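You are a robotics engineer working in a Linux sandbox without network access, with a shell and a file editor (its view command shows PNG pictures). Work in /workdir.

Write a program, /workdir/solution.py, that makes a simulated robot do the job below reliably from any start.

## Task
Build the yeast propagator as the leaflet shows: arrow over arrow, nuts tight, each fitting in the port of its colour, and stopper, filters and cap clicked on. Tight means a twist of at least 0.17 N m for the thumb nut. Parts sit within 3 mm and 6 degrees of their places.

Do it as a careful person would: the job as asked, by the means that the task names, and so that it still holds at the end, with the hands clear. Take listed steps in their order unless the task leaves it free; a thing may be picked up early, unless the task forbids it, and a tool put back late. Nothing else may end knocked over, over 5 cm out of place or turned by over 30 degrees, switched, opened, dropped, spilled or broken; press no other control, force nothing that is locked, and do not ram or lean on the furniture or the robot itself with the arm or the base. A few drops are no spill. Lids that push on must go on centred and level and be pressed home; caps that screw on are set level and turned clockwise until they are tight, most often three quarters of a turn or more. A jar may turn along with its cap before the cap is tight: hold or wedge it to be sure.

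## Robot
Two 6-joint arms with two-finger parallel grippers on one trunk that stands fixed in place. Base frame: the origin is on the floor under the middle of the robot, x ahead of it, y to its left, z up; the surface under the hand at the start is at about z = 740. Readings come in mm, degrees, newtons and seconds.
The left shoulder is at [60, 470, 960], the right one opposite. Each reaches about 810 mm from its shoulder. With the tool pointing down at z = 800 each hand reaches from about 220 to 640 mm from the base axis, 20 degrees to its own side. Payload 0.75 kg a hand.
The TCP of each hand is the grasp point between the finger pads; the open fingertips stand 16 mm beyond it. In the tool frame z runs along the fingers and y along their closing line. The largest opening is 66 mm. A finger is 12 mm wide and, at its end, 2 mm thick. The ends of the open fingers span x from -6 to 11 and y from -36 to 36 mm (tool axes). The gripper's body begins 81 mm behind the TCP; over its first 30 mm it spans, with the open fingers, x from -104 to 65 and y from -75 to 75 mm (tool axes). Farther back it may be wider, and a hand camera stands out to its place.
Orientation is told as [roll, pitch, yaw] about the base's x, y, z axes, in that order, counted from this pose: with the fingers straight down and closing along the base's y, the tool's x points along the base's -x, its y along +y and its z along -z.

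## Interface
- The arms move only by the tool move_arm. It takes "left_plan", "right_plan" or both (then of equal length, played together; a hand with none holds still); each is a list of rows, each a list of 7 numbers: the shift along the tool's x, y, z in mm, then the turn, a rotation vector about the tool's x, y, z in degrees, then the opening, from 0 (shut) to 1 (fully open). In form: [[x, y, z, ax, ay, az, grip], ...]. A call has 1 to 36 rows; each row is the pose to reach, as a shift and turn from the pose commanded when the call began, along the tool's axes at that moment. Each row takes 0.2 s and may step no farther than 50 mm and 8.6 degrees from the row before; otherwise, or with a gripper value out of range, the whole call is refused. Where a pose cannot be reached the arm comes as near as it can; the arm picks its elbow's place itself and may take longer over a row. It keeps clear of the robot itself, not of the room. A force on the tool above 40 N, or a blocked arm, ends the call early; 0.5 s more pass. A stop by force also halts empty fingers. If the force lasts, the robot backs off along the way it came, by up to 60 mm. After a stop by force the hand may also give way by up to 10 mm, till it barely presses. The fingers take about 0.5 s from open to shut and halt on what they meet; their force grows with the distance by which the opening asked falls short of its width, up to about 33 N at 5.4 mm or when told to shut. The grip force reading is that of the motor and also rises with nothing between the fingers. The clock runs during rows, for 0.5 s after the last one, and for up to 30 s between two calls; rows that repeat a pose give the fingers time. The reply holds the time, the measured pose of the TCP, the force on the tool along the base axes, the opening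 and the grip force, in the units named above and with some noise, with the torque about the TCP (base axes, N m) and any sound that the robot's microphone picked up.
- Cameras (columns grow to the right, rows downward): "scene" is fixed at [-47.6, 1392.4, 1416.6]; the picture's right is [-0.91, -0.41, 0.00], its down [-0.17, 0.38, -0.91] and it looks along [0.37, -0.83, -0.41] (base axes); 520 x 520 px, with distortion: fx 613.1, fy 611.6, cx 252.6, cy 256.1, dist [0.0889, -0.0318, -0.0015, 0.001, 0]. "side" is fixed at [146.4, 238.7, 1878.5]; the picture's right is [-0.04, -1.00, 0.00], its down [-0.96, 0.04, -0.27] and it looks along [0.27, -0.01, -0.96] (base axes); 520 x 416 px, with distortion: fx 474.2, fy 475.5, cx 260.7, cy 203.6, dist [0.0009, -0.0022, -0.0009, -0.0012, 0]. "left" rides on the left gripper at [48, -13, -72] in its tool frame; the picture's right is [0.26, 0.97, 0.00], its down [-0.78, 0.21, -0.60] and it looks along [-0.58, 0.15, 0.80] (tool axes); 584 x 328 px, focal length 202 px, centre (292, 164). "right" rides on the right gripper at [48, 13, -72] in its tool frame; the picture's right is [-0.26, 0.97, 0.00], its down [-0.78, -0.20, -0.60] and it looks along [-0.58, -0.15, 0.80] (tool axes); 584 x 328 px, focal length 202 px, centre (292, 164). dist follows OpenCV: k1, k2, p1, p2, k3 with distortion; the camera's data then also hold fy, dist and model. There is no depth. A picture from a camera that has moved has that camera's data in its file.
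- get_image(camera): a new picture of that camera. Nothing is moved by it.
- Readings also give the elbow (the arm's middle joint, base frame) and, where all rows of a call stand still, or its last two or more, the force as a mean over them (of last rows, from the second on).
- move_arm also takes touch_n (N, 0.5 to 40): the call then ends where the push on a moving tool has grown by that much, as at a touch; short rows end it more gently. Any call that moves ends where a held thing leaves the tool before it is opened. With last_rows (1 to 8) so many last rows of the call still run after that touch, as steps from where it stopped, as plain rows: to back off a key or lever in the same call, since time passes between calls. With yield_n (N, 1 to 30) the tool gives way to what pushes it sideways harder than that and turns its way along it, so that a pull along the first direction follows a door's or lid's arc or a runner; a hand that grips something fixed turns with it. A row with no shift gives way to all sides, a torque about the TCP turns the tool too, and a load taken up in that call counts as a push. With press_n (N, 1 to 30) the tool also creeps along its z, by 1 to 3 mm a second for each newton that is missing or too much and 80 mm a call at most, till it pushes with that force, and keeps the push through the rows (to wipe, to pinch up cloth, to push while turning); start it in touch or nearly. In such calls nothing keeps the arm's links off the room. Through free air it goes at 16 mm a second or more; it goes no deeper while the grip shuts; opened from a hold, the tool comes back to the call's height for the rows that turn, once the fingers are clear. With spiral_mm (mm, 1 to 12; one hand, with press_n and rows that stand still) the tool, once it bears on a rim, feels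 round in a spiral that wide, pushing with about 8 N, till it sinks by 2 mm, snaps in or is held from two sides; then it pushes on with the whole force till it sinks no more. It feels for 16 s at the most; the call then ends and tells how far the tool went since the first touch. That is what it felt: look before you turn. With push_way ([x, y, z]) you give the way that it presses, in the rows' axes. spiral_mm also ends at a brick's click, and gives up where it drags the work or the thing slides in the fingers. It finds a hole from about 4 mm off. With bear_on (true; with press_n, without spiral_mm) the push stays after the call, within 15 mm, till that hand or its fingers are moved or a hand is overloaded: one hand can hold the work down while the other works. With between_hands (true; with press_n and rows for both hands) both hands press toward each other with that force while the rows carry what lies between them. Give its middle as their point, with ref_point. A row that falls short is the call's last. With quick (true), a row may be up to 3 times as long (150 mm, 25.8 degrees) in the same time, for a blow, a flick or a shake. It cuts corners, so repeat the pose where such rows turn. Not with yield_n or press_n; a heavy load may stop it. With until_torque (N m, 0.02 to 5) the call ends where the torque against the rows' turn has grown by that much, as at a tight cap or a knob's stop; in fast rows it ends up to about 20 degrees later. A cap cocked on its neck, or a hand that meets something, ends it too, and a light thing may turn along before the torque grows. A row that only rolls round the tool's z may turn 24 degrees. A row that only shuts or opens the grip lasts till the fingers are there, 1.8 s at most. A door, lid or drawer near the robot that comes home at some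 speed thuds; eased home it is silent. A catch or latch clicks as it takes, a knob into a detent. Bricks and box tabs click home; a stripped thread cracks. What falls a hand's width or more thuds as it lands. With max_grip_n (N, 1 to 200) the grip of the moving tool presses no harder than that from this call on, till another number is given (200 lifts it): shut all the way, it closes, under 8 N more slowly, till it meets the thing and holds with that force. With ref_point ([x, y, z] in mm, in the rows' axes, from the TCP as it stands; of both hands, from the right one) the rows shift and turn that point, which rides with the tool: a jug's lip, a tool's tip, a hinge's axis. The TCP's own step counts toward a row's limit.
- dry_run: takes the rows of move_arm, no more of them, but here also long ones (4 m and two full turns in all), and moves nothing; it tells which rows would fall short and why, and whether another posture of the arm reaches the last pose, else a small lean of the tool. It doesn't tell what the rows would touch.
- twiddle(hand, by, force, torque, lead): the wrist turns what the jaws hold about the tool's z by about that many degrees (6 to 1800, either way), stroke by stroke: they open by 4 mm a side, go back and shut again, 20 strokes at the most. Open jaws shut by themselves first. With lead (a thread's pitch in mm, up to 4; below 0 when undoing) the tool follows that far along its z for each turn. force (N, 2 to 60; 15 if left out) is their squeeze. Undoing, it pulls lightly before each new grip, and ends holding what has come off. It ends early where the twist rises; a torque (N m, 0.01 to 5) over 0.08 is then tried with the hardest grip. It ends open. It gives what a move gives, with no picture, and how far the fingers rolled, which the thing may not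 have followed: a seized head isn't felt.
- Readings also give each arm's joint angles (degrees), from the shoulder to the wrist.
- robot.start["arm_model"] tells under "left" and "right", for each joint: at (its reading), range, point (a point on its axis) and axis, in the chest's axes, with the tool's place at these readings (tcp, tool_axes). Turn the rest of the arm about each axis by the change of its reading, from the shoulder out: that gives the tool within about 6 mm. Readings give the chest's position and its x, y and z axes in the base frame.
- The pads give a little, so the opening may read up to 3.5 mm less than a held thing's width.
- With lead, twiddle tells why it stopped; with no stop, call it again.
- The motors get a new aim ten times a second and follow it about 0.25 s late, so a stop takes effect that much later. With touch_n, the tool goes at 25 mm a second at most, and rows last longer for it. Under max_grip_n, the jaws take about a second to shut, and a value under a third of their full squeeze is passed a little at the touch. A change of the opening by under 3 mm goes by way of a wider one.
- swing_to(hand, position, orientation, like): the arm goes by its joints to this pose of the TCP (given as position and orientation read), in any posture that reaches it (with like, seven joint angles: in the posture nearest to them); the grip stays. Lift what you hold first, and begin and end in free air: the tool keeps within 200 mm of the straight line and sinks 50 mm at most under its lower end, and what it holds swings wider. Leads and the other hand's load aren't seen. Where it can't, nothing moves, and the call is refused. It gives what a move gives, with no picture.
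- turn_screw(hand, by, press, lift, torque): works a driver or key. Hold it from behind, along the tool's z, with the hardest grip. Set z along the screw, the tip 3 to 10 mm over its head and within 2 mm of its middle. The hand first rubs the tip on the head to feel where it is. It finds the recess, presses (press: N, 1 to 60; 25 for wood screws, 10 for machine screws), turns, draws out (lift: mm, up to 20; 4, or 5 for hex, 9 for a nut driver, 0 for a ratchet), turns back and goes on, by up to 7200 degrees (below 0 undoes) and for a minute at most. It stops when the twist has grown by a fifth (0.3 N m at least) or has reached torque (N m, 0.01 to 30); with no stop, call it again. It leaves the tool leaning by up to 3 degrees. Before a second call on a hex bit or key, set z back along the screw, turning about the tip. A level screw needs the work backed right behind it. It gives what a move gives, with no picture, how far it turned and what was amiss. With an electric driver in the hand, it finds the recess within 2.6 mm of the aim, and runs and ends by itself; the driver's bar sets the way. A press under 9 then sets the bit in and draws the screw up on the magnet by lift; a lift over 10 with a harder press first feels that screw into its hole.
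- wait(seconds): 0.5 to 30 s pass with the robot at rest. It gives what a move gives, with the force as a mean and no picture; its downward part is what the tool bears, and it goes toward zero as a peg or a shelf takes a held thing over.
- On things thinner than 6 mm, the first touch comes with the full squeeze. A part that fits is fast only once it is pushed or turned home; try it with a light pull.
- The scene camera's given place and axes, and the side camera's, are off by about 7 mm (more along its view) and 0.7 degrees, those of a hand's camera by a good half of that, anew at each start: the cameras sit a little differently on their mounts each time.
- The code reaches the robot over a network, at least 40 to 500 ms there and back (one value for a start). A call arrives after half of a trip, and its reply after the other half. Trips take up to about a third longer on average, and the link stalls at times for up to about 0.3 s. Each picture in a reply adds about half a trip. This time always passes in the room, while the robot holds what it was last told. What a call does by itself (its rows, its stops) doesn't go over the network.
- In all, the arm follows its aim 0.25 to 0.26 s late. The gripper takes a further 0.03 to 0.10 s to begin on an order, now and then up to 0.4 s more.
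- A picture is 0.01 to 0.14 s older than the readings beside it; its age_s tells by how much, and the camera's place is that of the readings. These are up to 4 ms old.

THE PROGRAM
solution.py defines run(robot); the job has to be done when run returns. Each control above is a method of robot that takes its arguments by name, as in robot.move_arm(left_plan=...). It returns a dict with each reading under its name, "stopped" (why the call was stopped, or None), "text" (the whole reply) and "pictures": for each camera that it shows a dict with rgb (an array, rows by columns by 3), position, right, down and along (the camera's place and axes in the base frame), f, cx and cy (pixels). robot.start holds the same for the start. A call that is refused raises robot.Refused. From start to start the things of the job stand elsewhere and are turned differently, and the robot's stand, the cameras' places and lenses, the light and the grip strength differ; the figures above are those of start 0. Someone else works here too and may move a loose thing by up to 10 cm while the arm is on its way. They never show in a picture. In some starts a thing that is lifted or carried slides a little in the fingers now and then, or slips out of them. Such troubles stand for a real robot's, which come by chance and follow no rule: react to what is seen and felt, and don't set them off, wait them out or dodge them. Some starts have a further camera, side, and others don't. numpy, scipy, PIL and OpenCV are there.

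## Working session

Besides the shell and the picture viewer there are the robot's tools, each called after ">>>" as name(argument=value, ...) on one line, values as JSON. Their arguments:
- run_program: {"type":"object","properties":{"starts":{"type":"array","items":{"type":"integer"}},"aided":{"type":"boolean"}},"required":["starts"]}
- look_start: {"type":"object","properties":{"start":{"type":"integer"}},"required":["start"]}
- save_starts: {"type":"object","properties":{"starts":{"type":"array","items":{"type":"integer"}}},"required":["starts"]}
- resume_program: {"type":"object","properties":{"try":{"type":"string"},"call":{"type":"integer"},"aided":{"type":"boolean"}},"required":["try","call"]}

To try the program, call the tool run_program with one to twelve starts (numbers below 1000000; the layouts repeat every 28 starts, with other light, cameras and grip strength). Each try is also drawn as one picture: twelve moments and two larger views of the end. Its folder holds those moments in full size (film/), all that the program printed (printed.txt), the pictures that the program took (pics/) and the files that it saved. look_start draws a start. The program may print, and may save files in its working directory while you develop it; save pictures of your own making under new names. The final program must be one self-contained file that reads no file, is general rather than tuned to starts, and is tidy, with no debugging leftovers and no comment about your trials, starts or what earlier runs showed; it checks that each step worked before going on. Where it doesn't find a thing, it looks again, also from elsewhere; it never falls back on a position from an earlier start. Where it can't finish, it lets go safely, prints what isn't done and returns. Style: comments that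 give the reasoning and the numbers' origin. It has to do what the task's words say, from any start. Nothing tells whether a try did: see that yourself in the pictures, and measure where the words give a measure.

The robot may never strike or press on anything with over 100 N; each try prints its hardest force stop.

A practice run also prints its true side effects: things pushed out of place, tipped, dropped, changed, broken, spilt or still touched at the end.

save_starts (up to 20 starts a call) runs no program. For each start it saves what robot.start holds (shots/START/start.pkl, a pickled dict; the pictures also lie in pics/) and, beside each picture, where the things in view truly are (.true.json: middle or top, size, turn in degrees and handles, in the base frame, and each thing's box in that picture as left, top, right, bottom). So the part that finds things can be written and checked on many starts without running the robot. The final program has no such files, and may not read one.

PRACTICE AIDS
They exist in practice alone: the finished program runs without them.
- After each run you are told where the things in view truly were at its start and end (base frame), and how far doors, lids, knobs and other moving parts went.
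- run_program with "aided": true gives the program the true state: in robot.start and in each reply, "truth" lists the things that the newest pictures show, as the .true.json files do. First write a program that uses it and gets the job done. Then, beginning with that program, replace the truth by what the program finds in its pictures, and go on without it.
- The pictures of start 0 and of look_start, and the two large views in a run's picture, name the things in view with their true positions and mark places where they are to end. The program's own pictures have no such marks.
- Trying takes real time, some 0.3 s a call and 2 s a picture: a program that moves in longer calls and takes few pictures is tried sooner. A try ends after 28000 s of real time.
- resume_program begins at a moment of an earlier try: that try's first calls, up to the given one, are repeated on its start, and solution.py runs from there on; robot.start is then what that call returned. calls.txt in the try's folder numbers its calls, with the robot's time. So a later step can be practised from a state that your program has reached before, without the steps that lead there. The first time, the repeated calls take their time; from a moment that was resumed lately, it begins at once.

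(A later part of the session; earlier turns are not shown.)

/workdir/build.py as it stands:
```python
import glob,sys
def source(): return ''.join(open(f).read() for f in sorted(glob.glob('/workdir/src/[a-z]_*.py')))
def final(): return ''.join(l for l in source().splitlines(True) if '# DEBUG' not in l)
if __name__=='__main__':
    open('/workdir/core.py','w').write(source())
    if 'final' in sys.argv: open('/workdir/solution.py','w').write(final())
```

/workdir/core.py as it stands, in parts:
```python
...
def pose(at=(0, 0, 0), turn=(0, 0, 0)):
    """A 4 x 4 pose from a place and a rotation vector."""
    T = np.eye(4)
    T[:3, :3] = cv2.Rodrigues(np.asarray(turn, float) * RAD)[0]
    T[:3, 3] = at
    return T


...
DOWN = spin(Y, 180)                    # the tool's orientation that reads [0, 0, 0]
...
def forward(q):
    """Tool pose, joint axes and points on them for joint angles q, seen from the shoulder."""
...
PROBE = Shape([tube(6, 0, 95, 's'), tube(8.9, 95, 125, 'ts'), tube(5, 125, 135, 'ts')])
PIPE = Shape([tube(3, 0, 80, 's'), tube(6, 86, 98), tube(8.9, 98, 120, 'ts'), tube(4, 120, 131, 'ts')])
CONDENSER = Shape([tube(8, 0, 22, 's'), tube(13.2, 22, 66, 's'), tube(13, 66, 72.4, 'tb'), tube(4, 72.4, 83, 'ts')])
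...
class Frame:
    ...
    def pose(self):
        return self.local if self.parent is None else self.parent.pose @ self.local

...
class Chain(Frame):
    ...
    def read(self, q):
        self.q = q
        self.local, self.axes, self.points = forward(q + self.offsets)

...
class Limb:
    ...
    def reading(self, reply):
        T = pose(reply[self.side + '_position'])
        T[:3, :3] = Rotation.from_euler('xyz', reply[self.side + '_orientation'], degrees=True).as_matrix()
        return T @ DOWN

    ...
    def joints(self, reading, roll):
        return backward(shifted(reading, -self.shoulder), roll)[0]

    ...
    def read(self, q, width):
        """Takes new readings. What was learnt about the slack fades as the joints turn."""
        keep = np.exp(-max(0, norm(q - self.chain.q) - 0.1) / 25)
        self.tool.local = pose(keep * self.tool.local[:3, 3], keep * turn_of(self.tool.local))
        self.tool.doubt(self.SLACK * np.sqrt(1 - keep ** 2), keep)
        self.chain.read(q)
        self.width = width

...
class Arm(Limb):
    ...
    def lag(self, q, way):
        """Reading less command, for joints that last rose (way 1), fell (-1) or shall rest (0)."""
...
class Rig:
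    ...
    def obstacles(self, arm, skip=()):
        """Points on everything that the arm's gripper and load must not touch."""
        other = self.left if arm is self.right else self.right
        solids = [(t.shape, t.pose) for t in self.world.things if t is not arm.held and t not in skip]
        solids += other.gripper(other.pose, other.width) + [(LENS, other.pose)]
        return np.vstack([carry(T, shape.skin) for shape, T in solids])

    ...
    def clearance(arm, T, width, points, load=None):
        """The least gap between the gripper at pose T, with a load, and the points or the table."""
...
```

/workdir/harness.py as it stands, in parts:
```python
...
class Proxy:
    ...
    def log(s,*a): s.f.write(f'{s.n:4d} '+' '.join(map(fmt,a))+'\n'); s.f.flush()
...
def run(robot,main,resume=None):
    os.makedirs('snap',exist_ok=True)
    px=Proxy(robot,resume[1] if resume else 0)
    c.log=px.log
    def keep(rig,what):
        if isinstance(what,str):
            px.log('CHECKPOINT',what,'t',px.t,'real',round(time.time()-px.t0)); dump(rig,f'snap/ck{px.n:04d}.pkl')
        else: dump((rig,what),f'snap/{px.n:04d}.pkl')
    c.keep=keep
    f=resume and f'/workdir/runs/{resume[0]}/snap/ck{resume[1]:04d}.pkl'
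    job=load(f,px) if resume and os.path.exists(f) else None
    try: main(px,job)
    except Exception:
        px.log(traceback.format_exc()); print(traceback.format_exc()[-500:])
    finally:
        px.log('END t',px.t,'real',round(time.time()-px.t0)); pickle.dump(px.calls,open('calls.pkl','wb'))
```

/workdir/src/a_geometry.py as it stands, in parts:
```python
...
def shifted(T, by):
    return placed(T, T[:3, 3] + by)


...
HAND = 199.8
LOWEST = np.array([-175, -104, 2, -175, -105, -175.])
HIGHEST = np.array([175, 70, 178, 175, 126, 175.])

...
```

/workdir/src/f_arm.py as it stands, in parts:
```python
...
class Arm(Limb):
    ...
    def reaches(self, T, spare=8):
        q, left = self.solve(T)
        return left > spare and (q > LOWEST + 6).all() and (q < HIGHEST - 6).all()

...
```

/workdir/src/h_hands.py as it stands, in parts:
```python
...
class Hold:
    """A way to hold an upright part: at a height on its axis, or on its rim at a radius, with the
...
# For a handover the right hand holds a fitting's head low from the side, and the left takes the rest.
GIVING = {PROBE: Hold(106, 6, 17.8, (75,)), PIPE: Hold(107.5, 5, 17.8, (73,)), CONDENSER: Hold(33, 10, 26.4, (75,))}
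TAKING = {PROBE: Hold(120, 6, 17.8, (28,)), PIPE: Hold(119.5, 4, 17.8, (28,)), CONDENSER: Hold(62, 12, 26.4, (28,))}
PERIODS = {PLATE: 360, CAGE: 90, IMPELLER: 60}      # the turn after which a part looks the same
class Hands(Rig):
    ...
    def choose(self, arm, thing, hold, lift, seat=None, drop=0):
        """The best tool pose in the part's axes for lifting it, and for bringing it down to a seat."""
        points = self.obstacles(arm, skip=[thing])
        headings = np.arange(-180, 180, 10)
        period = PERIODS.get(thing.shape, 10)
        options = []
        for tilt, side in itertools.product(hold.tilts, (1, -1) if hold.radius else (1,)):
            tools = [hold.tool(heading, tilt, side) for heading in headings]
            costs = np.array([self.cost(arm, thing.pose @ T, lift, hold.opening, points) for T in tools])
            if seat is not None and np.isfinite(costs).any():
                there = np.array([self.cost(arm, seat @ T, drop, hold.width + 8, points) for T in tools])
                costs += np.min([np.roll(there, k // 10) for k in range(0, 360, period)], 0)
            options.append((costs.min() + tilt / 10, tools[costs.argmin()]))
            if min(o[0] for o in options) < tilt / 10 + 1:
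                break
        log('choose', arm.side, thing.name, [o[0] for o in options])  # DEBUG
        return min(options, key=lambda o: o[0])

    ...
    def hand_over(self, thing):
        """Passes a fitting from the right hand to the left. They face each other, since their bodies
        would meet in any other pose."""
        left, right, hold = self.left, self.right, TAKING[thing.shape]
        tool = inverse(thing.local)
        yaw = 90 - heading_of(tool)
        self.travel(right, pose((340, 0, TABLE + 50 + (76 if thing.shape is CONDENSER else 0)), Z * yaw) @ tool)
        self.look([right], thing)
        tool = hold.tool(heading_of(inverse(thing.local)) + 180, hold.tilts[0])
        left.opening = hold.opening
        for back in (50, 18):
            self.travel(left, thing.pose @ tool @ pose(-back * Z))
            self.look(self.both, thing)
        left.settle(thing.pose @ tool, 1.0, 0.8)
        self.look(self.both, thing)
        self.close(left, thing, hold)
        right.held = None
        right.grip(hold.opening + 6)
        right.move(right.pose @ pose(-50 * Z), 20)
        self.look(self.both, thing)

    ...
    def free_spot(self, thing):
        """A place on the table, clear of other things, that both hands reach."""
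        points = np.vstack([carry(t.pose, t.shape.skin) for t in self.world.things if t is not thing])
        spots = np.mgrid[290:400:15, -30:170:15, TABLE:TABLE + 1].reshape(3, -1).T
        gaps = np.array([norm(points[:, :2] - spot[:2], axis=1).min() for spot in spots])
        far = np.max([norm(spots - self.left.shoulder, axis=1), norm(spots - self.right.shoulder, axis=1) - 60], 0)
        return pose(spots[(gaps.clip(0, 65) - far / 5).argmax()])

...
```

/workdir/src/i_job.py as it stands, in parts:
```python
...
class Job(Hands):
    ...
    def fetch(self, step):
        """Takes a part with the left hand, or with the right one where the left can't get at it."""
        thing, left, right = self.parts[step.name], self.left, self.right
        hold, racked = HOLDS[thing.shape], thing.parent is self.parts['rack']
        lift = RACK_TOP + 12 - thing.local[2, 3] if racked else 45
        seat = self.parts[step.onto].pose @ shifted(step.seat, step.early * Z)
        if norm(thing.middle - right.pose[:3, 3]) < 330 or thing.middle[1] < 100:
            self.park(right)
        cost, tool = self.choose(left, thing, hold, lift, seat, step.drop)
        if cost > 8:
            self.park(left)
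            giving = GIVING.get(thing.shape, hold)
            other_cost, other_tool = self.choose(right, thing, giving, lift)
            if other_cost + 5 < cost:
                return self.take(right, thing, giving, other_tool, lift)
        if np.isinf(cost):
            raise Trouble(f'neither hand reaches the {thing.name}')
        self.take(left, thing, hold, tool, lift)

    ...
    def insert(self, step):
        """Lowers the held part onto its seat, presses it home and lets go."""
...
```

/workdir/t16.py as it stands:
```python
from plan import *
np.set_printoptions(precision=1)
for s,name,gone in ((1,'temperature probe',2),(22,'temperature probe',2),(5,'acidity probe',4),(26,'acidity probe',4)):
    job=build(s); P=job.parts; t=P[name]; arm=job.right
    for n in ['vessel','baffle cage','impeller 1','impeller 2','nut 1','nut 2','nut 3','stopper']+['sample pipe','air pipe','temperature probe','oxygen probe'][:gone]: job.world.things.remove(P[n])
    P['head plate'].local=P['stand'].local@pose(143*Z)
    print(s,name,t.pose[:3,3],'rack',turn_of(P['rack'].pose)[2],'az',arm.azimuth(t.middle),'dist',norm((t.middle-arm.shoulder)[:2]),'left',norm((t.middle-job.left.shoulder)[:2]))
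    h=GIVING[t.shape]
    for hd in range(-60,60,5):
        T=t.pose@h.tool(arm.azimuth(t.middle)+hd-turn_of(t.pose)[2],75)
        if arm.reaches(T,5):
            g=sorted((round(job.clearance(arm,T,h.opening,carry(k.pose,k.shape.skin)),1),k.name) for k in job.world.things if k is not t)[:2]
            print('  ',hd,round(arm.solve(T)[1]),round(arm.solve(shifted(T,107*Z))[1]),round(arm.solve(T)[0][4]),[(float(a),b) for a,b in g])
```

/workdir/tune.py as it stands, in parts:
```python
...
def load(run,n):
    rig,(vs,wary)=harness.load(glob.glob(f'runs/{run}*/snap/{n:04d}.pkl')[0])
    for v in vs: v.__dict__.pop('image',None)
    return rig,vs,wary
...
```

```bash
cd /workdir; python - <<'EOF'
s=open('src/a_geometry.py').read()
s=s.replace("""LOWEST = np.array([-175, -104, 2, -175, -105, -175.])
HIGHEST = np.array([175, 70, 178, 175, 126, 175.])""","""LOWEST = np.array([-170, -101, 5, -170, -101, -168.])    # the joints' ranges, less a margin
HIGHEST = np.array([170, 67.5, 175, 170, 122, 168.])""")
open('src/a_geometry.py','w').write(s)
s=open('src/f_arm.py').read()
s=s.replace("(q > LOWEST + 6).all() and (q < HIGHEST - 6).all()","(q > LOWEST).all() and (q < HIGHEST).all()")
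open('src/f_arm.py','w').write(s)
s=open('src/h_hands.py').read()
s=s.replace("PROBE: Hold(106, 6, 17.8, (75,)), PIPE: Hold(107.5, 5, 17.8, (73,)), CONDENSER: Hold(33, 10, 26.4, (75,))}","PROBE: Hold(106, 6, 17.8, (75, 71)), PIPE: Hold(107.5, 5, 17.8, (73, 70)), CONDENSER: Hold(34, 10, 26.4, (72, 65))}")
s=s.replace("""            options.append((costs.min() + tilt / 10, tools[costs.argmin()]))
            if min(o[0] for o in options) < tilt / 10 + 1:
                break""","""            penalty = abs(tilt - hold.tilts[0]) / 10
            options.append((costs.min() + penalty, tools[costs.argmin()]))
            if min(o[0] for o in options) < penalty + 1:
                break""")
s=s.replace("""        left.opening = hold.opening
        for back in (50, 18):""","""        left.opening, points = hold.opening, self.obstacles(left, skip=[thing])
        for _ in range(6):      # leaves the right fingers room, as far as the head's length allows
            if self.clearance(left, thing.pose @ tool, hold.width, points) < 0:
                tool = shifted(tool, (0.5 if thing.shape is PROBE else 0.15) * Z)
        for back in (50, 18):""")
open('src/h_hands.py','w').write(s)
s=open('src/i_job.py').read()
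s=s.replace("""            giving = GIVING.get(thing.shape, hold)
            other_cost, other_tool = self.choose(right, thing, giving, lift)
            if other_cost + 5 < cost:""","""            giving = GIVING.get(thing.shape, hold)
            other_cost, other_tool = self.choose(right, thing, giving, lift, None if racked else self.free_spot(thing), 45)
            if other_cost + 4 < cost:""")
open('src/i_job.py','w').write(s)
EOF
python build.py; python t16.py | cut -c1-90 | head -40; python plan.py -v 1 22 11 26
cat > solution.py <<'EOF'
import sys; sys.path.insert(0,'/workdir')
import harness, exp4
def run(robot): harness.run(robot,exp4.main)
EOF
```

```text
1 temperature probe [614.   59.4 753. ] rack -100.0 az 43.69786484346573 dist 766.29296660
   -20 23 22 -26 [(1.5, 'rack'), (16.9, 'oxygen probe')]
   -15 30 29 -21 [(-1.4, 'rack'), (16.3, 'oxygen probe')]
   -10 36 34 -16 [(-1.3, 'rack'), (11.6, 'condenser')]
   -5 39 37 -12 [(-1.6, 'rack'), (3.0, 'condenser')]
   0 40 38 -11 [(-6.4, 'condenser'), (-1.6, 'rack')]
   5 39 37 -12 [(-12.9, 'condenser'), (-1.9, 'rack')]
   10 36 34 -16 [(-13.3, 'condenser'), (-6.5, 'rack')]
   15 30 29 -21 [(-12.5, 'rack'), (-9.7, 'condenser')]
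   20 23 22 -26 [(-16.6, 'rack'), (-7.0, 'condenser')]
22 temperature probe [601.4  67.7 753. ] rack -100.99999999999999 az 44.80061783847144 dis
   -20 27 25 -26 [(-0.8, 'rack'), (16.7, 'oxygen probe')]
   -15 34 32 -21 [(-1.9, 'rack'), (16.3, 'condenser')]
   -10 39 37 -16 [(-2.0, 'rack'), (8.1, 'condenser')]
   -5 42 40 -13 [(-1.9, 'rack'), (-0.9, 'condenser')]
   0 43 41 -11 [(-10.4, 'condenser'), (-1.4, 'rack')]
   5 42 40 -13 [(-14.1, 'condenser'), (-4.7, 'rack')]
   10 39 37 -16 [(-11.3, 'condenser'), (-9.9, 'rack')]
   15 34 32 -21 [(-16.1, 'rack'), (-9.0, 'condenser')]
   20 27 25 -26 [(-16.5, 'rack'), (-11.4, 'condenser')]
5 acidity probe [607.  70. 753.] rack -94.99999999999999 az 44.63103503904217 dist 768.641
   -15 28 26 -20 [(0.9, 'rack'), (30.1, 'head plate')]
   -10 33 31 -15 [(-1.6, 'rack'), (33.5, 'head plate')]
   -5 36 35 -11 [(-1.6, 'rack'), (37.2, 'head plate')]
   0 37 36 -10 [(-1.9, 'rack'), (41.1, 'head plate')]
   5 36 35 -11 [(-1.3, 'rack'), (45.8, 'head plate')]
   10 33 31 -15 [(-3.1, 'rack'), (50.0, 'air filter')]
   15 28 26 -20 [(-8.5, 'rack'), (50.0, 'air filter')]
26 acidity probe [679. -50. 753.] rack -112.0 az 34.157430963989476 dist 748.0381006339182
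   -25 33 31 -33 [(4.1, 'rack'), (41.3, 'head plate')]
   -20 42 40 -28 [(-0.5, 'rack'), (50.0, 'air filter')]
   -15 49 47 -23 [(-1.2, 'rack'), (50.0, 'air filter')]
   -10 54 52 -19 [(-1.3, 'rack'), (50.0, 'air filter')]
   -5 57 55 -16 [(-1.7, 'rack'), (50.0, 'air filter')]
   0 58 56 -15 [(-1.9, 'rack'), (46.1, 'condenser')]
   5 57 55 -16 [(-3.7, 'rack'), (50.0, 'air filter')]
   10 54 52 -19 [(-9.2, 'rack'), (47.9, 'condenser')]
   15 49 47 -23 [(-15.7, 'rack'), (29.1, 'condenser')]
   20 42 40 -28 [(-16.2, 'rack'), (9.8, 'condenser')]
   25 33 31 -33 [(-16.3, 'rack'), (-7.7, 'condenser')]
1 t21 rows4573 ves:l0/0,s0 baf:l1/0,s1 imp:l1/0,s1 imp:l0/0,s0 gas:l4/0,s5 hea:l1/0,s1 nut:l1/1,s0,k165 nut:l2/2,s0,k305 nut:l1/1,s0,k305 sam:linf/0,r6/1,s0 air:linf/0,r5/1,s0 sto:linf/0,r0/0,s0,l6/0,s6 tem:linf/0,r10/1,s0 oxy:l6/3,s2 aci:l4/3,s1 con:linf/0,r4/0,s0 cap:linf/0,r0/0,s0,l2/0,s2 air:linf/0,r0/0,s0,l1/0,s1 exh:linf/0,r0/0,s0,l0/0,s0
22 t21 rows4366 ves:l0/0,s0 baf:l1/0,s1 imp:l1/0,s1 imp:l1/0,s1 gas:l4/0,s5 hea:l1/0,s1 nut:l1/1,s0,k305 nut:l0/0,s0,k305 nut:l2/2,s0,k305 sam:linf/0,r6/1,s0 air:linf/0,r5/1,s0 sto:linf/0,r0/0,s0,l6/0,s6 tem:linf/0,r9/1,s0 oxy:l5/3,s2 aci:l3/2,s1 con:linf/0,r4/0,s0 cap:l4/1,s3 air:linf/0,r0/0,s0,l1/0,s1 exh:linf/0,r0/0,s0,l0/0,s0
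11 t21 rows4659 ves:l0/0,s0 baf:l1/0,s1 imp:l4/0,s1 imp:linf/0,r1/1,s0,l1/0,s1 gas:l4/0,s5 hea:l1/0,s0 nut:l2/2,s0,k145 nut:l0/0,s0,k305 nut:l3/4,s0,k305 sam:linf/0,r5/1,s0 air:linf/0,r6/0,s0 sto:linf/0,r0/0,s0,l6/0,s6 tem:linf/0,r4/0,s0 oxy:linf/0,r4/0,s0 aci:l3/2,s1 con:linf/0,r3/0,s0 cap:linf/0,r0/0,s0,l2/0,s2 air:l4/4,s1 exh:linf/0,r0/0,s0,l0/0,s0
26 t22 rows5269 ves:l1/0,s0 baf:l2/1,s2 imp:l27/2,r0/0,s0,l2/0,s2 imp:linf/0,r0/0,s0,l2/0,s2 gas:l5/1,s5 hea:l2/1,s0 nut:l3/3,s0,k95 nut:linf/0,r0/0,s0,l0/0,s0,k305 nut:linf/0,r0/0,s0,l1/1,s0,k145 sam:linf/0,r5/1,s0 air:linf/0,r5/1,s0 sto:linf/0,r1/0,s0,l6/0,s6 tem:linf/0,r3/0,s0 oxy:linf/0,r4/0,s0 aci:linf/0,r5/0,s0 con:linf/0,r4/0,s0 cap:linf/0,r0/0,s0,l5/1,s4 air:linf/0,r0/0,s0,l1/0,s1 exh:l4/4,s0
```

```bash
cd /workdir; python - <<'EOF'
s=open('src/h_hands.py').read()
s=s.replace("PIPE: Hold(119.5, 4, 17.8, (28,))","PIPE: Hold(127.7, 4, 8, (28,))")
s=s.replace("""        for _ in range(6):      # leaves the right fingers room, as far as the head's length allows
            if self.clearance(left, thing.pose @ tool, hold.width, points) < 0:
                tool = shifted(tool, (0.5 if thing.shape is PROBE else 0.15) * Z)""","""        for _ in range(6):      # leaves the right fingers room, as far as the head's length allows
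            if self.clearance(left, thing.pose @ tool, hold.width, points) < 0.5:
                tool = shifted(tool, 0.5 * Z)""")
open('src/h_hands.py','w').write(s)
EOF
python build.py
```

```text
(no output)
```

>>> run_program(starts=[1,8,3,26])

```text
start 1: the program ran to its end; ended at 133 s after 71 calls; force stops 0; side effects: none; picture: runs/021_start1/film.png
truly, at the start (base frame, mm): propagator stand middle [532.0, 326.0, 821.0], turned -86.0 degrees; culture vessel middle [370.0, 542.0, 792.0], turned -95.0 degrees; baffle cage middle [330.0, 179.0, 782.0], turned -79.0 degrees; impeller middle [316.0, 64.0, 754.0], turned -91.0 degrees; impeller middle [308.0, -6.0, 754.0], turned -91.0 degrees; vessel gasket middle [372.0, 726.0, 746.0], turned -85.0 degrees; head plate middle [559.0, 592.0, 754.0], turned -91.0 degrees; acidity probe middle [630.0, 150.0, 820.0], turned -100.0 degrees; oxygen probe middle [622.0, 105.0, 820.0], turned -100.0 degrees; temperature probe middle [613.0, 59.0, 820.0], turned -100.0 degrees; air pipe middle [605.0, 14.0, 815.0], turned -100.0 degrees; sample pipe middle [597.0, -31.0, 815.0], turned -100.0 degrees; exhaust condenser middle [588.0, -76.0, 867.0], turned -100.0 degrees; thumb nut middle [397.0, 54.0, 752.0], turned 1.0 degrees; thumb nut middle [509.0, 38.0, 752.0], turned -10.0 degrees; thumb nut middle [352.0, -68.0, 752.0], turned 24.0 degrees
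truly, at the end (base frame, mm): propagator stand middle [532.0, 326.0, 821.0], turned -86.0 degrees; culture vessel middle [532.0, 326.0, 826.0], turned -121.0 degrees; baffle cage middle [318.0, 273.0, 782.0], turned -71.0 degrees; impeller middle [316.0, 64.0, 754.0], turned -91.0 degrees; impeller middle [308.0, -6.0, 754.0], turned -91.0 degrees; vessel gasket middle [372.0, 726.0, 746.0], turned -85.0 degrees; head plate middle [559.0, 592.0, 754.0], turned -91.0 degrees; acidity probe middle [630.0, 150.0, 820.0], turned -100.0 degrees; oxygen probe middle [622.0, 105.0, 820.0], turned -100.0 degrees; temperature probe middle [613.0, 59.0, 820.0], turned -100.0 degrees; air pipe middle [605.0, 14.0, 815.0], turned -100.0 degrees; sample pipe middle [597.0, -31.0, 815.0], turned -100.0 degrees; exhaust condenser middle [588.0, -76.0, 867.0], turned -100.0 degrees; thumb nut middle [397.0, 54.0, 752.0], turned 1.0 degrees; thumb nut middle [509.0, 38.0, 752.0], turned -10.0 degrees; thumb nut middle [352.0, -68.0, 752.0], turned 24.0 degrees
  job.build()
    ~~~~~~~~~^^
  File "/workdir/core.py", line 1631, in build
    self.mount(step)
    ~~~~~~~~~~^^^^^^
  File "/workdir/core.py", line 1555, in mount
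    self.fetch(step)
    ~~~~~~~~~~^^^^^^
  File "/workdir/core.py", line 1487, in fetch
    self.take(left, thing, hold, tool, lift)
    ~~~~~~~~~^^^^^^^^^^^^^^^^^^^^^^^^^^^^^^^
  File "/workdir/core.py", line 1332, in take
    raise Trouble(f'the {thing.name} is not where it was')
core.Trouble: the baffle cage is not where it was

start 8: the program ran to its end; ended at 852 s after 526 calls; force stops 0; side effects: yp nut0 is still touched; picture: runs/021_start8/film.png
truly, at the start (base frame, mm): propagator stand middle [522.0, 145.0, 821.0], turned -92.0 degrees; culture vessel middle [370.0, 364.0, 792.0], turned -90.0 degrees; baffle cage middle [335.0, -11.0, 782.0], turned -93.0 degrees; impeller middle [316.0, -123.0, 754.0], turned -90.0 degrees; impeller middle [295.0, -259.0, 754.0], turned -87.0 degrees; vessel gasket middle [354.0, 573.0, 746.0], turned -105.0 degrees; head plate middle [559.0, 429.0, 754.0], turned -92.0 degrees; acidity probe middle [648.0, -17.0, 820.0], turned -93.0 degrees; oxygen probe middle [646.0, -63.0, 820.0], turned -93.0 degrees; temperature probe middle [643.0, -109.0, 820.0], turned -93.0 degrees; air pipe middle [641.0, -155.0, 815.0], turned -93.0 degrees; sample pipe middle [639.0, -201.0, 815.0], turned -93.0 degrees; exhaust condenser middle [636.0, -247.0, 867.0], turned -93.0 degrees; thumb nut middle [402.0, -111.0, 752.0], turned -4.0 degrees; thumb nut middle [401.0, -212.0, 752.0], turned -27.0 degrees; thumb nut middle [385.0, -272.0, 752.0], turned 18.0 degrees
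truly, at the end (base frame, mm): propagator stand middle [522.0, 145.0, 821.0], turned -92.0 degrees; culture vessel middle [522.0, 144.0, 826.0], turned -89.0 degrees; baffle cage middle [523.0, 144.0, 821.0], turned -91.0 degrees; impeller middle [523.0, 144.0, 805.0], turned -31.0 degrees; impeller middle [523.0, 144.0, 833.0], turned -31.0 degrees; vessel gasket middle [523.0, 145.0, 877.0], turned -166.0 degrees; head plate middle [522.0, 144.0, 897.0], turned -92.0 degrees; acidity probe middle [648.0, -17.0, 820.0], turned -93.0 degrees; oxygen probe middle [646.0, -63.0, 820.0], turned -93.0 degrees; temperature probe middle [643.0, -109.0, 820.0], turned -93.0 degrees; air pipe middle [641.0, -155.0, 815.0], turned -93.0 degrees; sample pipe middle [639.0, -201.0, 815.0], turned -93.0 degrees; exhaust condenser middle [636.0, -247.0, 867.0], turned -93.0 degrees; thumb nut middle [473.0, 77.0, 924.0], turned 15.0 degrees; thumb nut middle [605.0, 143.0, 902.0], turned 119.0 degrees; thumb nut middle [476.0, 215.0, 902.0], turned 154.0 degrees
t call last):
  File "/workdir/harness.py", line 59, in run
    try: main(px,job)
         ~~~~^^^^^^^^
  File "/workdir/exp4.py", line 6, in main
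    job.build()
    ~~~~~~~~~^^
  File "/workdir/core.py", line 1634, in build
    self.mount(step)
    ~~~~~~~~~~^^^^^^
  File "/workdir/core.py", line 1549, in mount
    self.insert(step)
    ~~~~~~~~~~~^^^^^^
  File "/workdir/core.py", line 1524, in insert
    raise Trouble(f'the {thing.name} does not enter')
core.Trouble: the nut 3 does not enter

start 3: the program ran to its end; ended at 85 s after 44 calls; force stops 0; side effects: none; picture: runs/021_start3/film.png
truly, at the start (base frame, mm): propagator stand middle [526.0, 255.0, 821.0], turned -90.0 degrees; culture vessel middle [354.0, 458.0, 792.0], turned -95.0 degrees; baffle cage middle [316.0, 182.0, 782.0], turned -91.0 degrees; impeller middle [402.0, 47.0, 754.0], turned -61.0 degrees; impeller middle [308.0, -56.0, 754.0], turned -92.0 degrees; vessel gasket middle [343.0, 645.0, 746.0], turned -84.0 degrees; head plate middle [554.0, 522.0, 754.0], turned -89.0 degrees; acidity probe middle [551.0, 26.0, 820.0], turned -60.0 degrees; oxygen probe middle [574.0, -14.0, 820.0], turned -60.0 degrees; temperature probe middle [596.0, -54.0, 820.0], turned -60.0 degrees; air pipe middle [619.0, -94.0, 815.0], turned -60.0 degrees; sample pipe middle [642.0, -134.0, 815.0], turned -60.0 degrees; exhaust condenser middle [664.0, -175.0, 867.0], turned -60.0 degrees; thumb nut middle [293.0, 84.0, 752.0], turned 31.0 degrees; thumb nut middle [430.0, -59.0, 752.0], turned 7.0 degrees; thumb nut middle [400.0, -197.0, 752.0], turned 11.0 degrees
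truly, at the end (base frame, mm): propagator stand middle [526.0, 255.0, 821.0], turned -90.0 degrees; culture vessel middle [321.0, 390.0, 792.0], turned -95.0 degrees; baffle cage middle [316.0, 182.0, 782.0], turned -91.0 degrees; impeller middle [402.0, 47.0, 754.0], turned -61.0 degrees; impeller middle [308.0, -56.0, 754.0], turned -92.0 degrees; vessel gasket middle [343.0, 645.0, 746.0], turned -84.0 degrees; head plate middle [554.0, 522.0, 754.0], turned -89.0 degrees; acidity probe middle [551.0, 26.0, 820.0], turned -60.0 degrees; oxygen probe middle [574.0, -14.0, 820.0], turned -60.0 degrees; temperature probe middle [596.0, -54.0, 820.0], turned -60.0 degrees; air pipe middle [619.0, -94.0, 815.0], turned -60.0 degrees; sample pipe middle [642.0, -134.0, 815.0], turned -60.0 degrees; exhaust condenser middle [664.0, -175.0, 867.0], turned -60.0 degrees; thumb nut middle [293.0, 84.0, 752.0], turned 31.0 degrees; thumb nut middle [430.0, -59.0, 752.0], turned 7.0 degrees; thumb nut middle [400.0, -197.0, 752.0], turned 11.0 degrees
in
    job.build()
    ~~~~~~~~~^^
  File "/workdir/core.py", line 1631, in build
    self.mount(step)
    ~~~~~~~~~~^^^^^^
  File "/workdir/core.py", line 1555, in mount
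    self.fetch(step)
    ~~~~~~~~~~^^^^^^
  File "/workdir/core.py", line 1487, in fetch
    self.take(left, thing, hold, tool, lift)
    ~~~~~~~~~^^^^^^^^^^^^^^^^^^^^^^^^^^^^^^^
  File "/workdir/core.py", line 1332, in take
    raise Trouble(f'the {thing.name} is not where it was')
core.Trouble: the vessel is not where it was

start 26: the program ran to its end; ended at 255 s after 163 calls; force stops 0; side effects: yp impeller1 is still touched; picture: runs/021_start26/film.png
truly, at the start (base frame, mm): propagator stand middle [530.0, 141.0, 821.0], turned -82.0 degrees; culture vessel middle [331.0, 211.0, 792.0], turned -90.0 degrees; baffle cage middle [327.0, -7.0, 782.0], turned -90.0 degrees; impeller middle [301.0, -124.0, 754.0], turned -67.0 degrees; impeller middle [283.0, -229.0, 754.0], turned -88.0 degrees; vessel gasket middle [327.0, 448.0, 746.0], turned -95.0 degrees; head plate middle [553.0, 405.0, 754.0], turned -96.0 degrees; acidity probe middle [679.0, -50.0, 820.0], turned -112.0 degrees; oxygen probe middle [662.0, -93.0, 820.0], turned -112.0 degrees; temperature probe middle [645.0, -135.0, 820.0], turned -112.0 degrees; air pipe middle [628.0, -178.0, 815.0], turned -112.0 degrees; sample pipe middle [611.0, -221.0, 815.0], turned -112.0 degrees; exhaust condenser middle [594.0, -264.0, 867.0], turned -112.0 degrees; thumb nut middle [378.0, -114.0, 752.0], turned 3.0 degrees; thumb nut middle [514.0, -166.0, 752.0], turned -26.0 degrees; thumb nut middle [400.0, -229.0, 752.0], turned -35.0 degrees
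truly, at the end (base frame, mm): propagator stand middle [530.0, 141.0, 821.0], turned -82.0 degrees; culture vessel middle [530.0, 140.0, 826.0], turned -102.0 degrees; baffle cage middle [528.0, 140.0, 821.0], turned -82.0 degrees; impeller middle [301.0, -124.0, 754.0], turned -67.0 degrees; impeller middle [527.0, 141.0, 878.0], turned 68.0 degrees; vessel gasket middle [327.0, 448.0, 746.0], turned -95.0 degrees; head plate middle [553.0, 405.0, 754.0], turned -96.0 degrees; acidity probe middle [679.0, -50.0, 820.0], turned -112.0 degrees; oxygen probe middle [662.0, -93.0, 820.0], turned -112.0 degrees; temperature probe middle [645.0, -135.0, 820.0], turned -112.0 degrees; air pipe middle [628.0, -178.0, 815.0], turned -112.0 degrees; sample pipe middle [611.0, -221.0, 815.0], turned -112.0 degrees; exhaust condenser middle [594.0, -264.0, 867.0], turned -112.0 degrees; thumb nut middle [378.0, -114.0, 752.0], turned 3.0 degrees; thumb nut middle [514.0, -166.0, 752.0], turned -26.0 degrees; thumb nut middle [400.0, -229.0, 752.0], turned -35.0 degrees
l last):
  File "/workdir/harness.py", line 59, in run
    try: main(px,job)
         ~~~~^^^^^^^^
  File "/workdir/exp4.py", line 6, in main
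    job.build()
    ~~~~~~~~~^^
  File "/workdir/core.py", line 1631, in build
    self.mount(step)
    ~~~~~~~~~~^^^^^^
  File "/workdir/core.py", line 1549, in mount
    self.insert(step)
    ~~~~~~~~~~~^^^^^^
  File "/workdir/core.py", line 1524, in insert
    raise Trouble(f'the {thing.name} does not enter')
core.Trouble: the impeller 1 does not enter
```

```bash
cd /workdir; for r in runs/021*; do echo $r; grep -h "CHECKPOINT\|END\|TEXT\|DOUBT\|Trouble\|Error" $r/log.txt | cut -c1-130 | awk '{printf "%s; ", $0} END {print ""}' | sed 's/CHECKPOINT //g; s/  */ /g'; done
```

```text
runs/021_start1
 42 survey t 77.60 real 61; 50 vessel t 97.60 real 73; 68 vessel t 121.90 real 99; raise Trouble(f'the {thing.name} is not where it was'); core.Trouble: the baffle cage is not where it was; 71 END t 132.30 real 105; 
runs/021_start26
 42 survey t 72.90 real 60; 50 vessel t 93.70 real 72; 81 vessel t 127.20 real 108; 92 baffle cage t 147.40 real 121; 110 baffle cage t 170.60 real 142; 121 impeller 1 t 194.00 real 153; 128 impeller 1 t 204.70 real 162; 137 impeller 1 t 224.10 real 173; raise Trouble(f'the {thing.name} does not enter'); core.Trouble: the impeller 1 does not enter; 163 END t 254.80 real 203; 
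runs/021_start3
 42 survey t 73.10 real 60; raise Trouble(f'the {thing.name} is not where it was'); core.Trouble: the vessel is not where it was; 44 END t 84.40 real 66; 
runs/021_start8
 42 survey t 75.00 real 60; 51 vessel t 96.80 real 72; 82 vessel t 131.70 real 110; 91 baffle cage t 149.30 real 121; 109 baffle cage t 173.20 real 141; 119 impeller 1 t 195.80 real 153; 126 impeller 1 t 206.40 real 160; 135 impeller 1 t 226.50 real 172; 162 impeller 1 t 257.90 real 203; 172 impeller 2 t 280.30 real 215; 179 impeller 2 t 291.30 real 225; 188 impeller 2 t 310.80 real 237; 218 impeller 2 t 343.90 real 271; 226 gasket t 359.70 real 281; 244 gasket t 380.80 real 304; 252 head plate t 393.40 real 313; 279 head plate t 421.20 real 349; 289 nut 1 t 443.40 real 362; 296 nut 1 t 454.40 real 371; 306 nut 1 t 476.40 real 384; 334 nut 1 t 508.00 real 419; 412 run down t 651.40 real 606; 423 nut 2 t 673.10 real 619; 430 nut 2 t 684.40 real 629; 441 nut 2 t 708.10 real 643; 460 nut 2 t 731.20 real 681; 500 run down t 815.80 real 900; 509 nut 3 t 831.20 real 914; raise Trouble(f'the {thing.name} does not enter'); core.Trouble: the nut 3 does not enter; 526 END t 851.80 real 958; 
```

```bash
cd /workdir; sed -i 's/px.log(traceback.format_exc()); print(traceback.format_exc()\[-500:\])/px.log(traceback.format_exc()); print(traceback.format_exc()[-90:])/' harness.py; cat > lg <<'EOF'
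#!/bin/bash
# lg run [from] [to] : compact log
f=$(ls -d /workdir/runs/$1*/ | head -1)log.txt
awk -v a=${2:-0} -v b=${3:-99999} '($1+0>=a && $1+0<=b) || ($1+0==0 && b==99999)' $f | sed -E "s/ sd \[[^]]*\]//; s/follow (.)[a-z]* \[[^]]*\]/\1/; ${M:+#}s/ way \[[^]]*\] miss \[[^]]*\]//" | sed -E 's/\[ +/[/g; s/  +/ /g; s/ \]/]/g; s/([0-9]\.[0-9])0/\1/g; s/([ [-])0\./\1./g' | cut -c1-${W:-200}
EOF
M=1 ./lg 021_start26 137 163; M=1 ./lg 021_start8 509 526
```

```text
 137 look l stand:0.39 impeller 1:0.81
 137 CHECKPOINT impeller 1 t 224.1 real 173
 137 seat impeller 1 6.03
 137 travel left 935.36 7 9
 138 l off [2.77 .89 -2.54] way [1 1 -1 -1 -1 -1] miss [.21 .96 -1.33 .05 .38 -.18] F [-9.6 7.8 -1.2]
 138 watch 160
 138 travel right 0 20 50
 139 r off [-3.61 -.84 -1.21] way [1 1 -1 1 -1 -1] miss [.21 -.34 .67 -.02 -.03 -.23] F [-3.4 -5.0 .9]
 141 look lr baffle cage:0.85 impeller 1:0.74
 141 OFFSET impeller 1 [5.38 -.73 88.5] [-.3 -.05 .41] w 16.4
 142 l off [.57 .17 1.35] way [-1 -1 1 1 -1 1] miss [.07 .25 -.73 -.05 .49 .14] F [12.9 -9.5 1.1]
 144 look lr baffle cage:0.87 impeller 1:0.83
 144 OFFSET impeller 1 [.79 .42 77.3] [-.1 .05 -.13] w 16.4
 145 l off [-.1 -.91 .35] way [-1 -1 1 1 -1 -1] miss [-.1 -.32 .55 .06 -.58 .] F [6.9 -4.9 1.4]
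 147 look lr baffle cage:0.87 impeller 1:0.8
 147 OFFSET impeller 1 [-.03 -.9 70.73] [-.26 -.26 -.15] w 16.4
 148 l off [-.75 .31 -2.22] way [1 -1 1 0 -1 -1] miss [.02 .02 .39 -.11 -.17 -.06] F [9.6 -5.7 1.2]
 150 look lr baffle cage:0.87 impeller 1:0.77
 150 OFFSET impeller 1 [-.92 .55 68.6] [.19 .14 .01] w 16.4
 151 l off [-.79 .6 -2.49] way [0 -1 1 0 -1 1] miss [.04 -.08 .64 -.09 -.33 -.04] F [8.8 -6.6 .7]
 153 look lr baffle cage:0.87 impeller 1:0.79
 153 OFFSET impeller 1 [-.95 .93 68.03] [.18 .23 .] w 16.4
 154 l off [-.72 .55 -3.23] way [0 -1 1 0 -1 0] miss [.01 -.13 .87 -.01 -.57 .03] F [11.0 -7.6 -.3]
 156 moved baffle cage .53 .87 [-1.05 1.32 -.] [-.04 -.03 .]
 156 moved baffle cage .87 .88 [-1.04 1.33 .03] [-.06 -.04 .]
 156 look lr baffle cage:0.88 impeller 1:0.74
 156 OFFSET impeller 1 [.34 -.54 66.94] [.25 .06 -.03] w 16.4
 157 l off [-.6 -.32 .24] way [1 -1 1 -1 -1 1] miss [-.05 -.12 .19 -.04 -.07 -.02] F [11.6 -7.9 1.0]
 159 look lr baffle cage:0.88 impeller 1:0.78
 159 OFFSET impeller 1 [-.38 -.08 70.54] [.11 -.08 -.03] w 16.4
 160 l off [.82 -1.15 7.23] way [0 1 1 -1 -1 0] miss [-.02 -.03 -1.32 -.07 1.02 .04] F [-.3 .5 .6]
 160 OFFSET impeller 1 [.76 -1.41 65.23] [-.27 -.19 -.04] w 16.4
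 162 look lr impeller 1:0.8
 163 l off [-2.17 .89 -2.67] way [1 -1 -1 -1 1 0] miss [.03 -.44 1.35 -.22 -.57 .03] F [5.3 -3.0 -1.9]
 163 OFFSET impeller 1 [-2.24 1.24 73.34] [.08 .4 -.01] w 16.4
 163 Traceback (most recent call last):
 163 END t 254.8 real 203
 509 look l nut 3:0.69
 509 CHECKPOINT nut 3 t 831.2 real 914
 509 seat nut 3 .07
 509 travel left 872.83 20 20
 510 l off [-.14 1.08 -1.1] way [1 -1 1 1 -1 -1] miss [-.11 -.03 .29 .54 -.17 -.4] F [5.5 -5.1 .7]
 510 watch 160
 510 travel right 0 20 26
 511 r off [-.09 -.3 1.85] way [1 1 -1 1 -1 -1] miss [.07 -.24 .1 -.59 -.13 .25] F [-3.8 -4.0 .7]
 513 moved cap .11 .99 [-3.77 5.09 .] [-. -. -.]
 513 look lr head plate:0.89 nut 3:0.59 impeller 1:0.38
 513 OFFSET nut 3 [-.21 -1.39 32.65] [.21 .34 .07] w 24.0
 514 l off [-.51 .25 -1.27] way [0 1 1 1 -1 -1] miss [-.01 .09 .01 -.07 .15 -.08] F [-.2 .5 2.4]
 516 look lr head plate:0.89 nut 3:0.69 impeller 2:0.38 impeller 1:0.33
 516 OFFSET nut 3 [.3 -.52 16.72] [-.04 -.12 .11] w 24.0
 517 l off [.85 .19 1.04] way [0 1 1 1 -1 -1] miss [. .05 -.32 .29 .34 -.19] F [.6 -.5 2.6]
 519 look lr head plate:0.89 nut 3:0.74 impeller 2:0.33
 519 OFFSET nut 3 [-1.13 .17 13.13] [-.04 .17 .15] w 24.0
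 520 l off [-.38 -.18 -.31] way [0 1 1 1 -1 -1] miss [-.03 .01 .03 -.07 -. .12] F [.8 -1.0 1.7]
 522 look lr head plate:0.89 nut 3:0.63 impeller 1:0.34
 522 OFFSET nut 3 [.54 .2 11.81] [.1 -.01 -.11] w 24.0
 523 l off [.54 -.78 5.91] way [0 1 1 1 -1 -1] miss [-.01 -.52 -.12 -.09 -. .2] F [-2.8 3.3 7.6]
 523 OFFSET nut 3 [-.38 1.17 5.91] [.56 .3 -.14] w 24.0
 525 look lr nut 3:0.61
 526 l off [-.27 -.2 -.28] way [0 -1 -1 1 1 -1] miss [.07 .07 -.13 -.45 .2 .39] F [.7 -1.1 -4.0]
 526 OFFSET nut 3 [.44 .08 17.72] [-.04 -.27 -.11] w 24.0
 526 Traceback (most recent call last):
 526 END t 851.8 real 958
```

```bash
cd /workdir; cat > jd.py <<'EOF'
"""joint data: for each move, the commanded joint rows and the reading at its end"""
import pickle,glob,harness,numpy as np,core as c
from core import *
def data(run,side):
    d=glob.glob(f'runs/{run}*')[0]; C=pickle.load(open(d+'/calls.pkl','rb'))
    job=harness.load(sorted(glob.glob(d+'/snap/ck*.pkl'))[0]); arm=getattr(job,side); cmd=None; out=[]; q=None
    for n,name,kw,o in C:
        if name=='swing_to' and kw['hand']==side:
            cmd=pose(kw['position']); cmd[:3,:3]=Rotation.from_euler('xyz',kw['orientation'],degrees=True).as_matrix(); cmd=cmd@DOWN
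        if name=='get_image': continue
        r=arm.joints(arm.reading(o),o[side+'_joint angles'][4]*arm.signs[4])
        if side+'_plan' in kw and cmd is not None:
            rows=[cmd@pose(x[:3],x[3:6]) for x in kw[side+'_plan']]; Q=[]; roll=q[3]
            for T in [cmd]+rows: Q.append(arm.joints(T,roll)); roll=Q[-1][3]
            cmd=rows[-1]; out.append(dict(n=n,Q=np.array(Q),q0=q,q=r,grip=kw[side+'_plan'][-1][6],o=o,kw=kw))
            if o['stopped']: cmd=arm.reading(o)
        q=r
    return out,arm
if __name__=='__main__':
    import sys
    D,arm=data(sys.argv[1],'left')
    for d in D:
        if int(sys.argv[2])<=d['n']<=int(sys.argv[3]):
            print(d['n'],len(d['Q']),'q',d['q'].round(1),'moved',d['q']-d['q0'],'lag',d['q']-d['Q'][-1],'last',d['Q'][-1]-d['Q'][-4])
EOF
python jd.py 021_start26 135 163; python - <<'EOF'
from jd import *
D,arm=data('021_start26','left'); d=[d for d in D if d['n']==151][0]
print(d['Q']-d['q']); arm.learnt=np.zeros((2,6)); print(arm.lag(d['q'],1),arm.lag(d['q'],-1))
EOF
```

```text
135 5 q [-62.4  44.   79.   -0.4  58.   -2.1] moved [ 0.01  0.07 -0.05 -0.    0.08  0.01] lag [-0.02  1.24  0.44 -0.03  0.05  0.13] last [-0. -0.  0.  0.  0. -0.]
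136 7 q [-62.4  39.6  77.7  -0.5  63.3  -2.1] moved [ 0.04 -4.33 -1.25 -0.08  5.37  0.04] lag [-0.02  2.34  0.77 -0.11 -0.32  0.15] last [ 0.01 -2.2  -0.7   0.    2.89  0.01]
138 33 q [ -34.3   55.2   29.4   -0.8   95.6 -103.3] moved [  28.12   15.6   -48.27   -0.32   32.31 -101.17] lag [ 0.18  1.23 -0.36  0.03  0.41 -0.06] last [-0.22  4.09 -3.64  0.   -0.7   0.25]
142 7 q [ -34.7   53.5   34.8   -0.5   92.3 -103.1] moved [-0.36 -1.88  5.69  0.35 -3.53  0.2 ] lag [ 0.1   2.71 -0.68 -0.06  0.74  0.2 ] last [ 0.15 -0.13  1.88 -0.18 -1.75 -0.2 ]
145 7 q [ -35.    53.    37.2   -0.1   90.1 -103.4] moved [-0.29 -0.54  2.37  0.38 -2.15 -0.28] lag [-0.05  1.36  0.16  0.03 -0.04  0.1 ] last [ 0.17  0.88  2.06 -0.19 -2.34  0.16]
148 7 q [ -34.9   53.4   36.9   -0.    90.7 -103.5] moved [ 0.03  0.43 -0.35  0.05  0.54 -0.17] lag [ 0.04  1.61  0.33 -0.12  0.02  0.04] last [-0.15 -0.89  2.18 -0.   -1.99  0.15]
151 8 q [ -34.9   53.3   37.2    0.1   90.4 -103.5] moved [-0.01 -0.13  0.37  0.1  -0.21 -0.01] lag [ 0.06  1.51  0.81 -0.1  -0.24  0.04] last [-0.   -0.89  1.93 -0.   -1.89 -0.16]
154 8 q [ -35.    53.3   37.4    0.3   90.2 -103.5] moved [-0.06 -0.    0.19  0.22 -0.24  0.03] lag [ 0.03  1.44  1.42 -0.02 -0.68  0.1 ] last [-0.   -0.86  1.55 -0.   -1.69 -0.02]
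157 8 q [ -35.    52.5   38.3    0.2   89.9 -103.5] moved [ 0.01 -0.82  0.92 -0.05 -0.32  0.01] lag [-0.02  1.4   1.23 -0.04 -0.52  0.05] last [-0.14  0.78  0.98  0.18 -1.3  -0.02]
160 8 q [ -35.    52.8   38.7    0.2   88.9 -103.5] moved [ 0.02  0.31  0.39 -0.03 -1.01  0.02] lag [-0.01  0.72 -0.17 -0.09  0.52  0.1 ] last [ 0.03  0.11  0.69  0.11 -0.8   0.01]
163 5 q [ -35.    52.2   38.3    0.2   90.6 -103.5] moved [ 0.02 -0.58 -0.42 -0.07  1.71  0.02] lag [-0.11  1.79  1.84 -0.07 -0.79  0.09] last [ 0.07 -0.18 -1.65 -0.07  2.11  0.04]
[[-0.03 -1.47 -0.7   0.02  0.19 -0.03]
 [-0.1  -1.56 -0.77  0.14  0.47  0.05]
 [-0.08 -1.53 -1.72  0.12  1.28  0.08]
 [-0.06 -0.62 -2.74  0.1   2.13  0.12]
 [-0.06 -0.62 -2.74  0.1   2.13  0.12]
 [-0.06 -2.34 -1.59  0.1   1.01 -0.04]
 [-0.06 -1.51 -0.81  0.1   0.24 -0.04]
 [-0.06 -1.51 -0.81  0.1   0.24 -0.04]]
[-0.17  0.26  0.09 -0.22 -0.17 -0.1 ] [0.17 2.22 0.93 0.22 0.17 0.15]
```

```bash
cd /workdir; cat > t17.py <<'EOF'
from jd import *
import sys
def tau(arm,d):
    T,axes,pts=forward(d['q']); o=d['o']; F=np.array(o[arm.side+'_wrist_force']); M=np.array(o[arm.side+'_wrist_torque'])
    return (axes*(np.cross((T[:3,3]-pts)/1000,F)+M)).sum(1)
D,arm=data(sys.argv[1],'left'); arm.learnt=np.zeros((2,6))
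for d in D:
    if int(sys.argv[2])<=d['n']<=int(sys.argv[3]):
        lag=d['q']-d['Q'][-1]; t=tau(arm,d)/arm.STIFFNESS
        print(d['n'],'q3 %.0f'%d['q'][2],'lag-mid',lag-arm.lag(d['q'],0),'tau/K',t,'diff',lag-arm.lag(d['q'],0)-t)
print(arm.STIFFNESS)
EOF
python t17.py 021_start26 100 163
```

```text
100 q3 42 lag-mid [ 0.13  1.85 -1.28 -0.07  0.94  0.16] tau/K [-0.76  0.09 -0.62 -0.17 -4.66  0.19] diff [ 0.89  1.76 -0.66  0.1   5.6  -0.03]
103 q3 46 lag-mid [-0.02  1.21  0.03  0.11 -0.18  0.05] tau/K [ 0.33  0.11 -0.61  0.05 -4.32  0.02] diff [-0.35  1.11  0.64  0.06  4.14  0.03]
104 q3 57 lag-mid [-0.07 -1.31 -0.51  0.18  0.11 -0.09] tau/K [-0.4  -1.25 -0.8  -0.09 -0.27  0.25] diff [ 0.33 -0.06  0.29  0.27  0.37 -0.34]
107 q3 57 lag-mid [ 0.05  0.36 -0.23 -0.02  0.49  0.07] tau/K [-0.04  0.32  0.51 -0.03  1.67 -0.11] diff [ 0.09  0.04 -0.74  0.01 -1.18  0.18]
108 q3 53 lag-mid [-0.07  0.97  0.66 -0.03 -0.35  0.25] tau/K [-1.1   0.31  0.1  -0.21 -0.58  0.01] diff [1.03 0.67 0.56 0.18 0.23 0.24]
112 q3 109 lag-mid [-0.37  0.58 -0.85 -0.07  0.03 -0.23] tau/K [ 0.14  0.02 -0.37  0.06 -1.68  0.11] diff [-0.52  0.56 -0.49 -0.13  1.71 -0.34]
130 q3 77 lag-mid [ 0.24 -0.84  0.7  -0.12 -0.24  0.49] tau/K [-0.09  0.05  0.44  0.02  2.11  0.04] diff [ 0.32 -0.88  0.26 -0.14 -2.35  0.44]
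132 q3 79 lag-mid [ 0.33 -0.82 -0.27 -0.28  0.15  0.73] tau/K [ 0.13 -0.23 -0.23 -0.02 -0.25 -0.4 ] diff [ 0.2  -0.59 -0.04 -0.26  0.39  1.13]
134 q3 79 lag-mid [-0.14 -0.84 -0.27  0.16  0.1  -0.45] tau/K [-0.01 -0.22 -0.11  0.01  0.2   0.05] diff [-0.13 -0.62 -0.16  0.14 -0.11 -0.5 ]
135 q3 79 lag-mid [-0.02  0.12  0.02 -0.03  0.05  0.1 ] tau/K [-0.03 -0.01 -0.11  0.02 -0.5   0.05] diff [ 0.    0.13  0.13 -0.05  0.56  0.05]
136 q3 78 lag-mid [-0.02  1.23  0.32 -0.11 -0.32  0.12] tau/K [-0.21  0.35  0.22  0.03 -0.12  0.28] diff [ 0.2   0.88  0.1  -0.13 -0.2  -0.15]
138 q3 29 lag-mid [ 0.18 -0.02 -0.87  0.03  0.41 -0.09] tau/K [0.73 0.25 0.59 0.16 3.58 0.12] diff [-0.55 -0.27 -1.46 -0.13 -3.17 -0.21]
142 q3 35 lag-mid [ 0.1   1.47 -1.19 -0.06  0.74  0.17] tau/K [-0.34 -0.32 -0.82 -0.09 -4.74  0.05] diff [ 0.44  1.79 -0.37  0.04  5.48  0.12]
145 q3 37 lag-mid [-0.05  0.13 -0.35  0.03 -0.04  0.08] tau/K [-0.04 -0.27 -0.5   0.   -2.41 -0.  ] diff [-0.    0.39  0.15  0.03  2.37  0.08]
148 q3 37 lag-mid [ 0.04  0.37 -0.18 -0.12  0.02  0.02] tau/K [ 0.62 -0.3  -0.63  0.11 -3.28  0.06] diff [-0.58  0.66  0.45 -0.23  3.3  -0.04]
151 q3 37 lag-mid [ 0.06  0.27  0.3  -0.1  -0.24  0.02] tau/K [-0.21 -0.23 -0.58  0.01 -3.19 -0.34] diff [ 0.27  0.5   0.88 -0.11  2.95  0.36]
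154 q3 37 lag-mid [ 0.03  0.2   0.91 -0.02 -0.68  0.07] tau/K [-0.01 -0.15 -0.63  0.01 -3.96  0.22] diff [ 0.04  0.34  1.55 -0.03  3.28 -0.15]
157 q3 38 lag-mid [-0.02  0.17  0.72 -0.04 -0.52  0.02] tau/K [ 0.15 -0.3  -0.76  0.01 -4.12 -0.11] diff [-0.17  0.47  1.48 -0.05  3.6   0.13]
160 q3 39 lag-mid [-0.01 -0.52 -0.68 -0.09  0.52  0.08] tau/K [ 0.14 -0.04  0.02  0.08  0.37  0.17] diff [-0.15 -0.48 -0.69 -0.17  0.15 -0.09]
163 q3 38 lag-mid [-0.11  0.56  1.33 -0.07 -0.79  0.07] tau/K [ 0.45  0.12 -0.2   0.11 -2.07 -0.06] diff [-0.56  0.43  1.53 -0.18  1.28  0.13]
[0.75 4.63 3.96 1.36 0.65 0.18]
```

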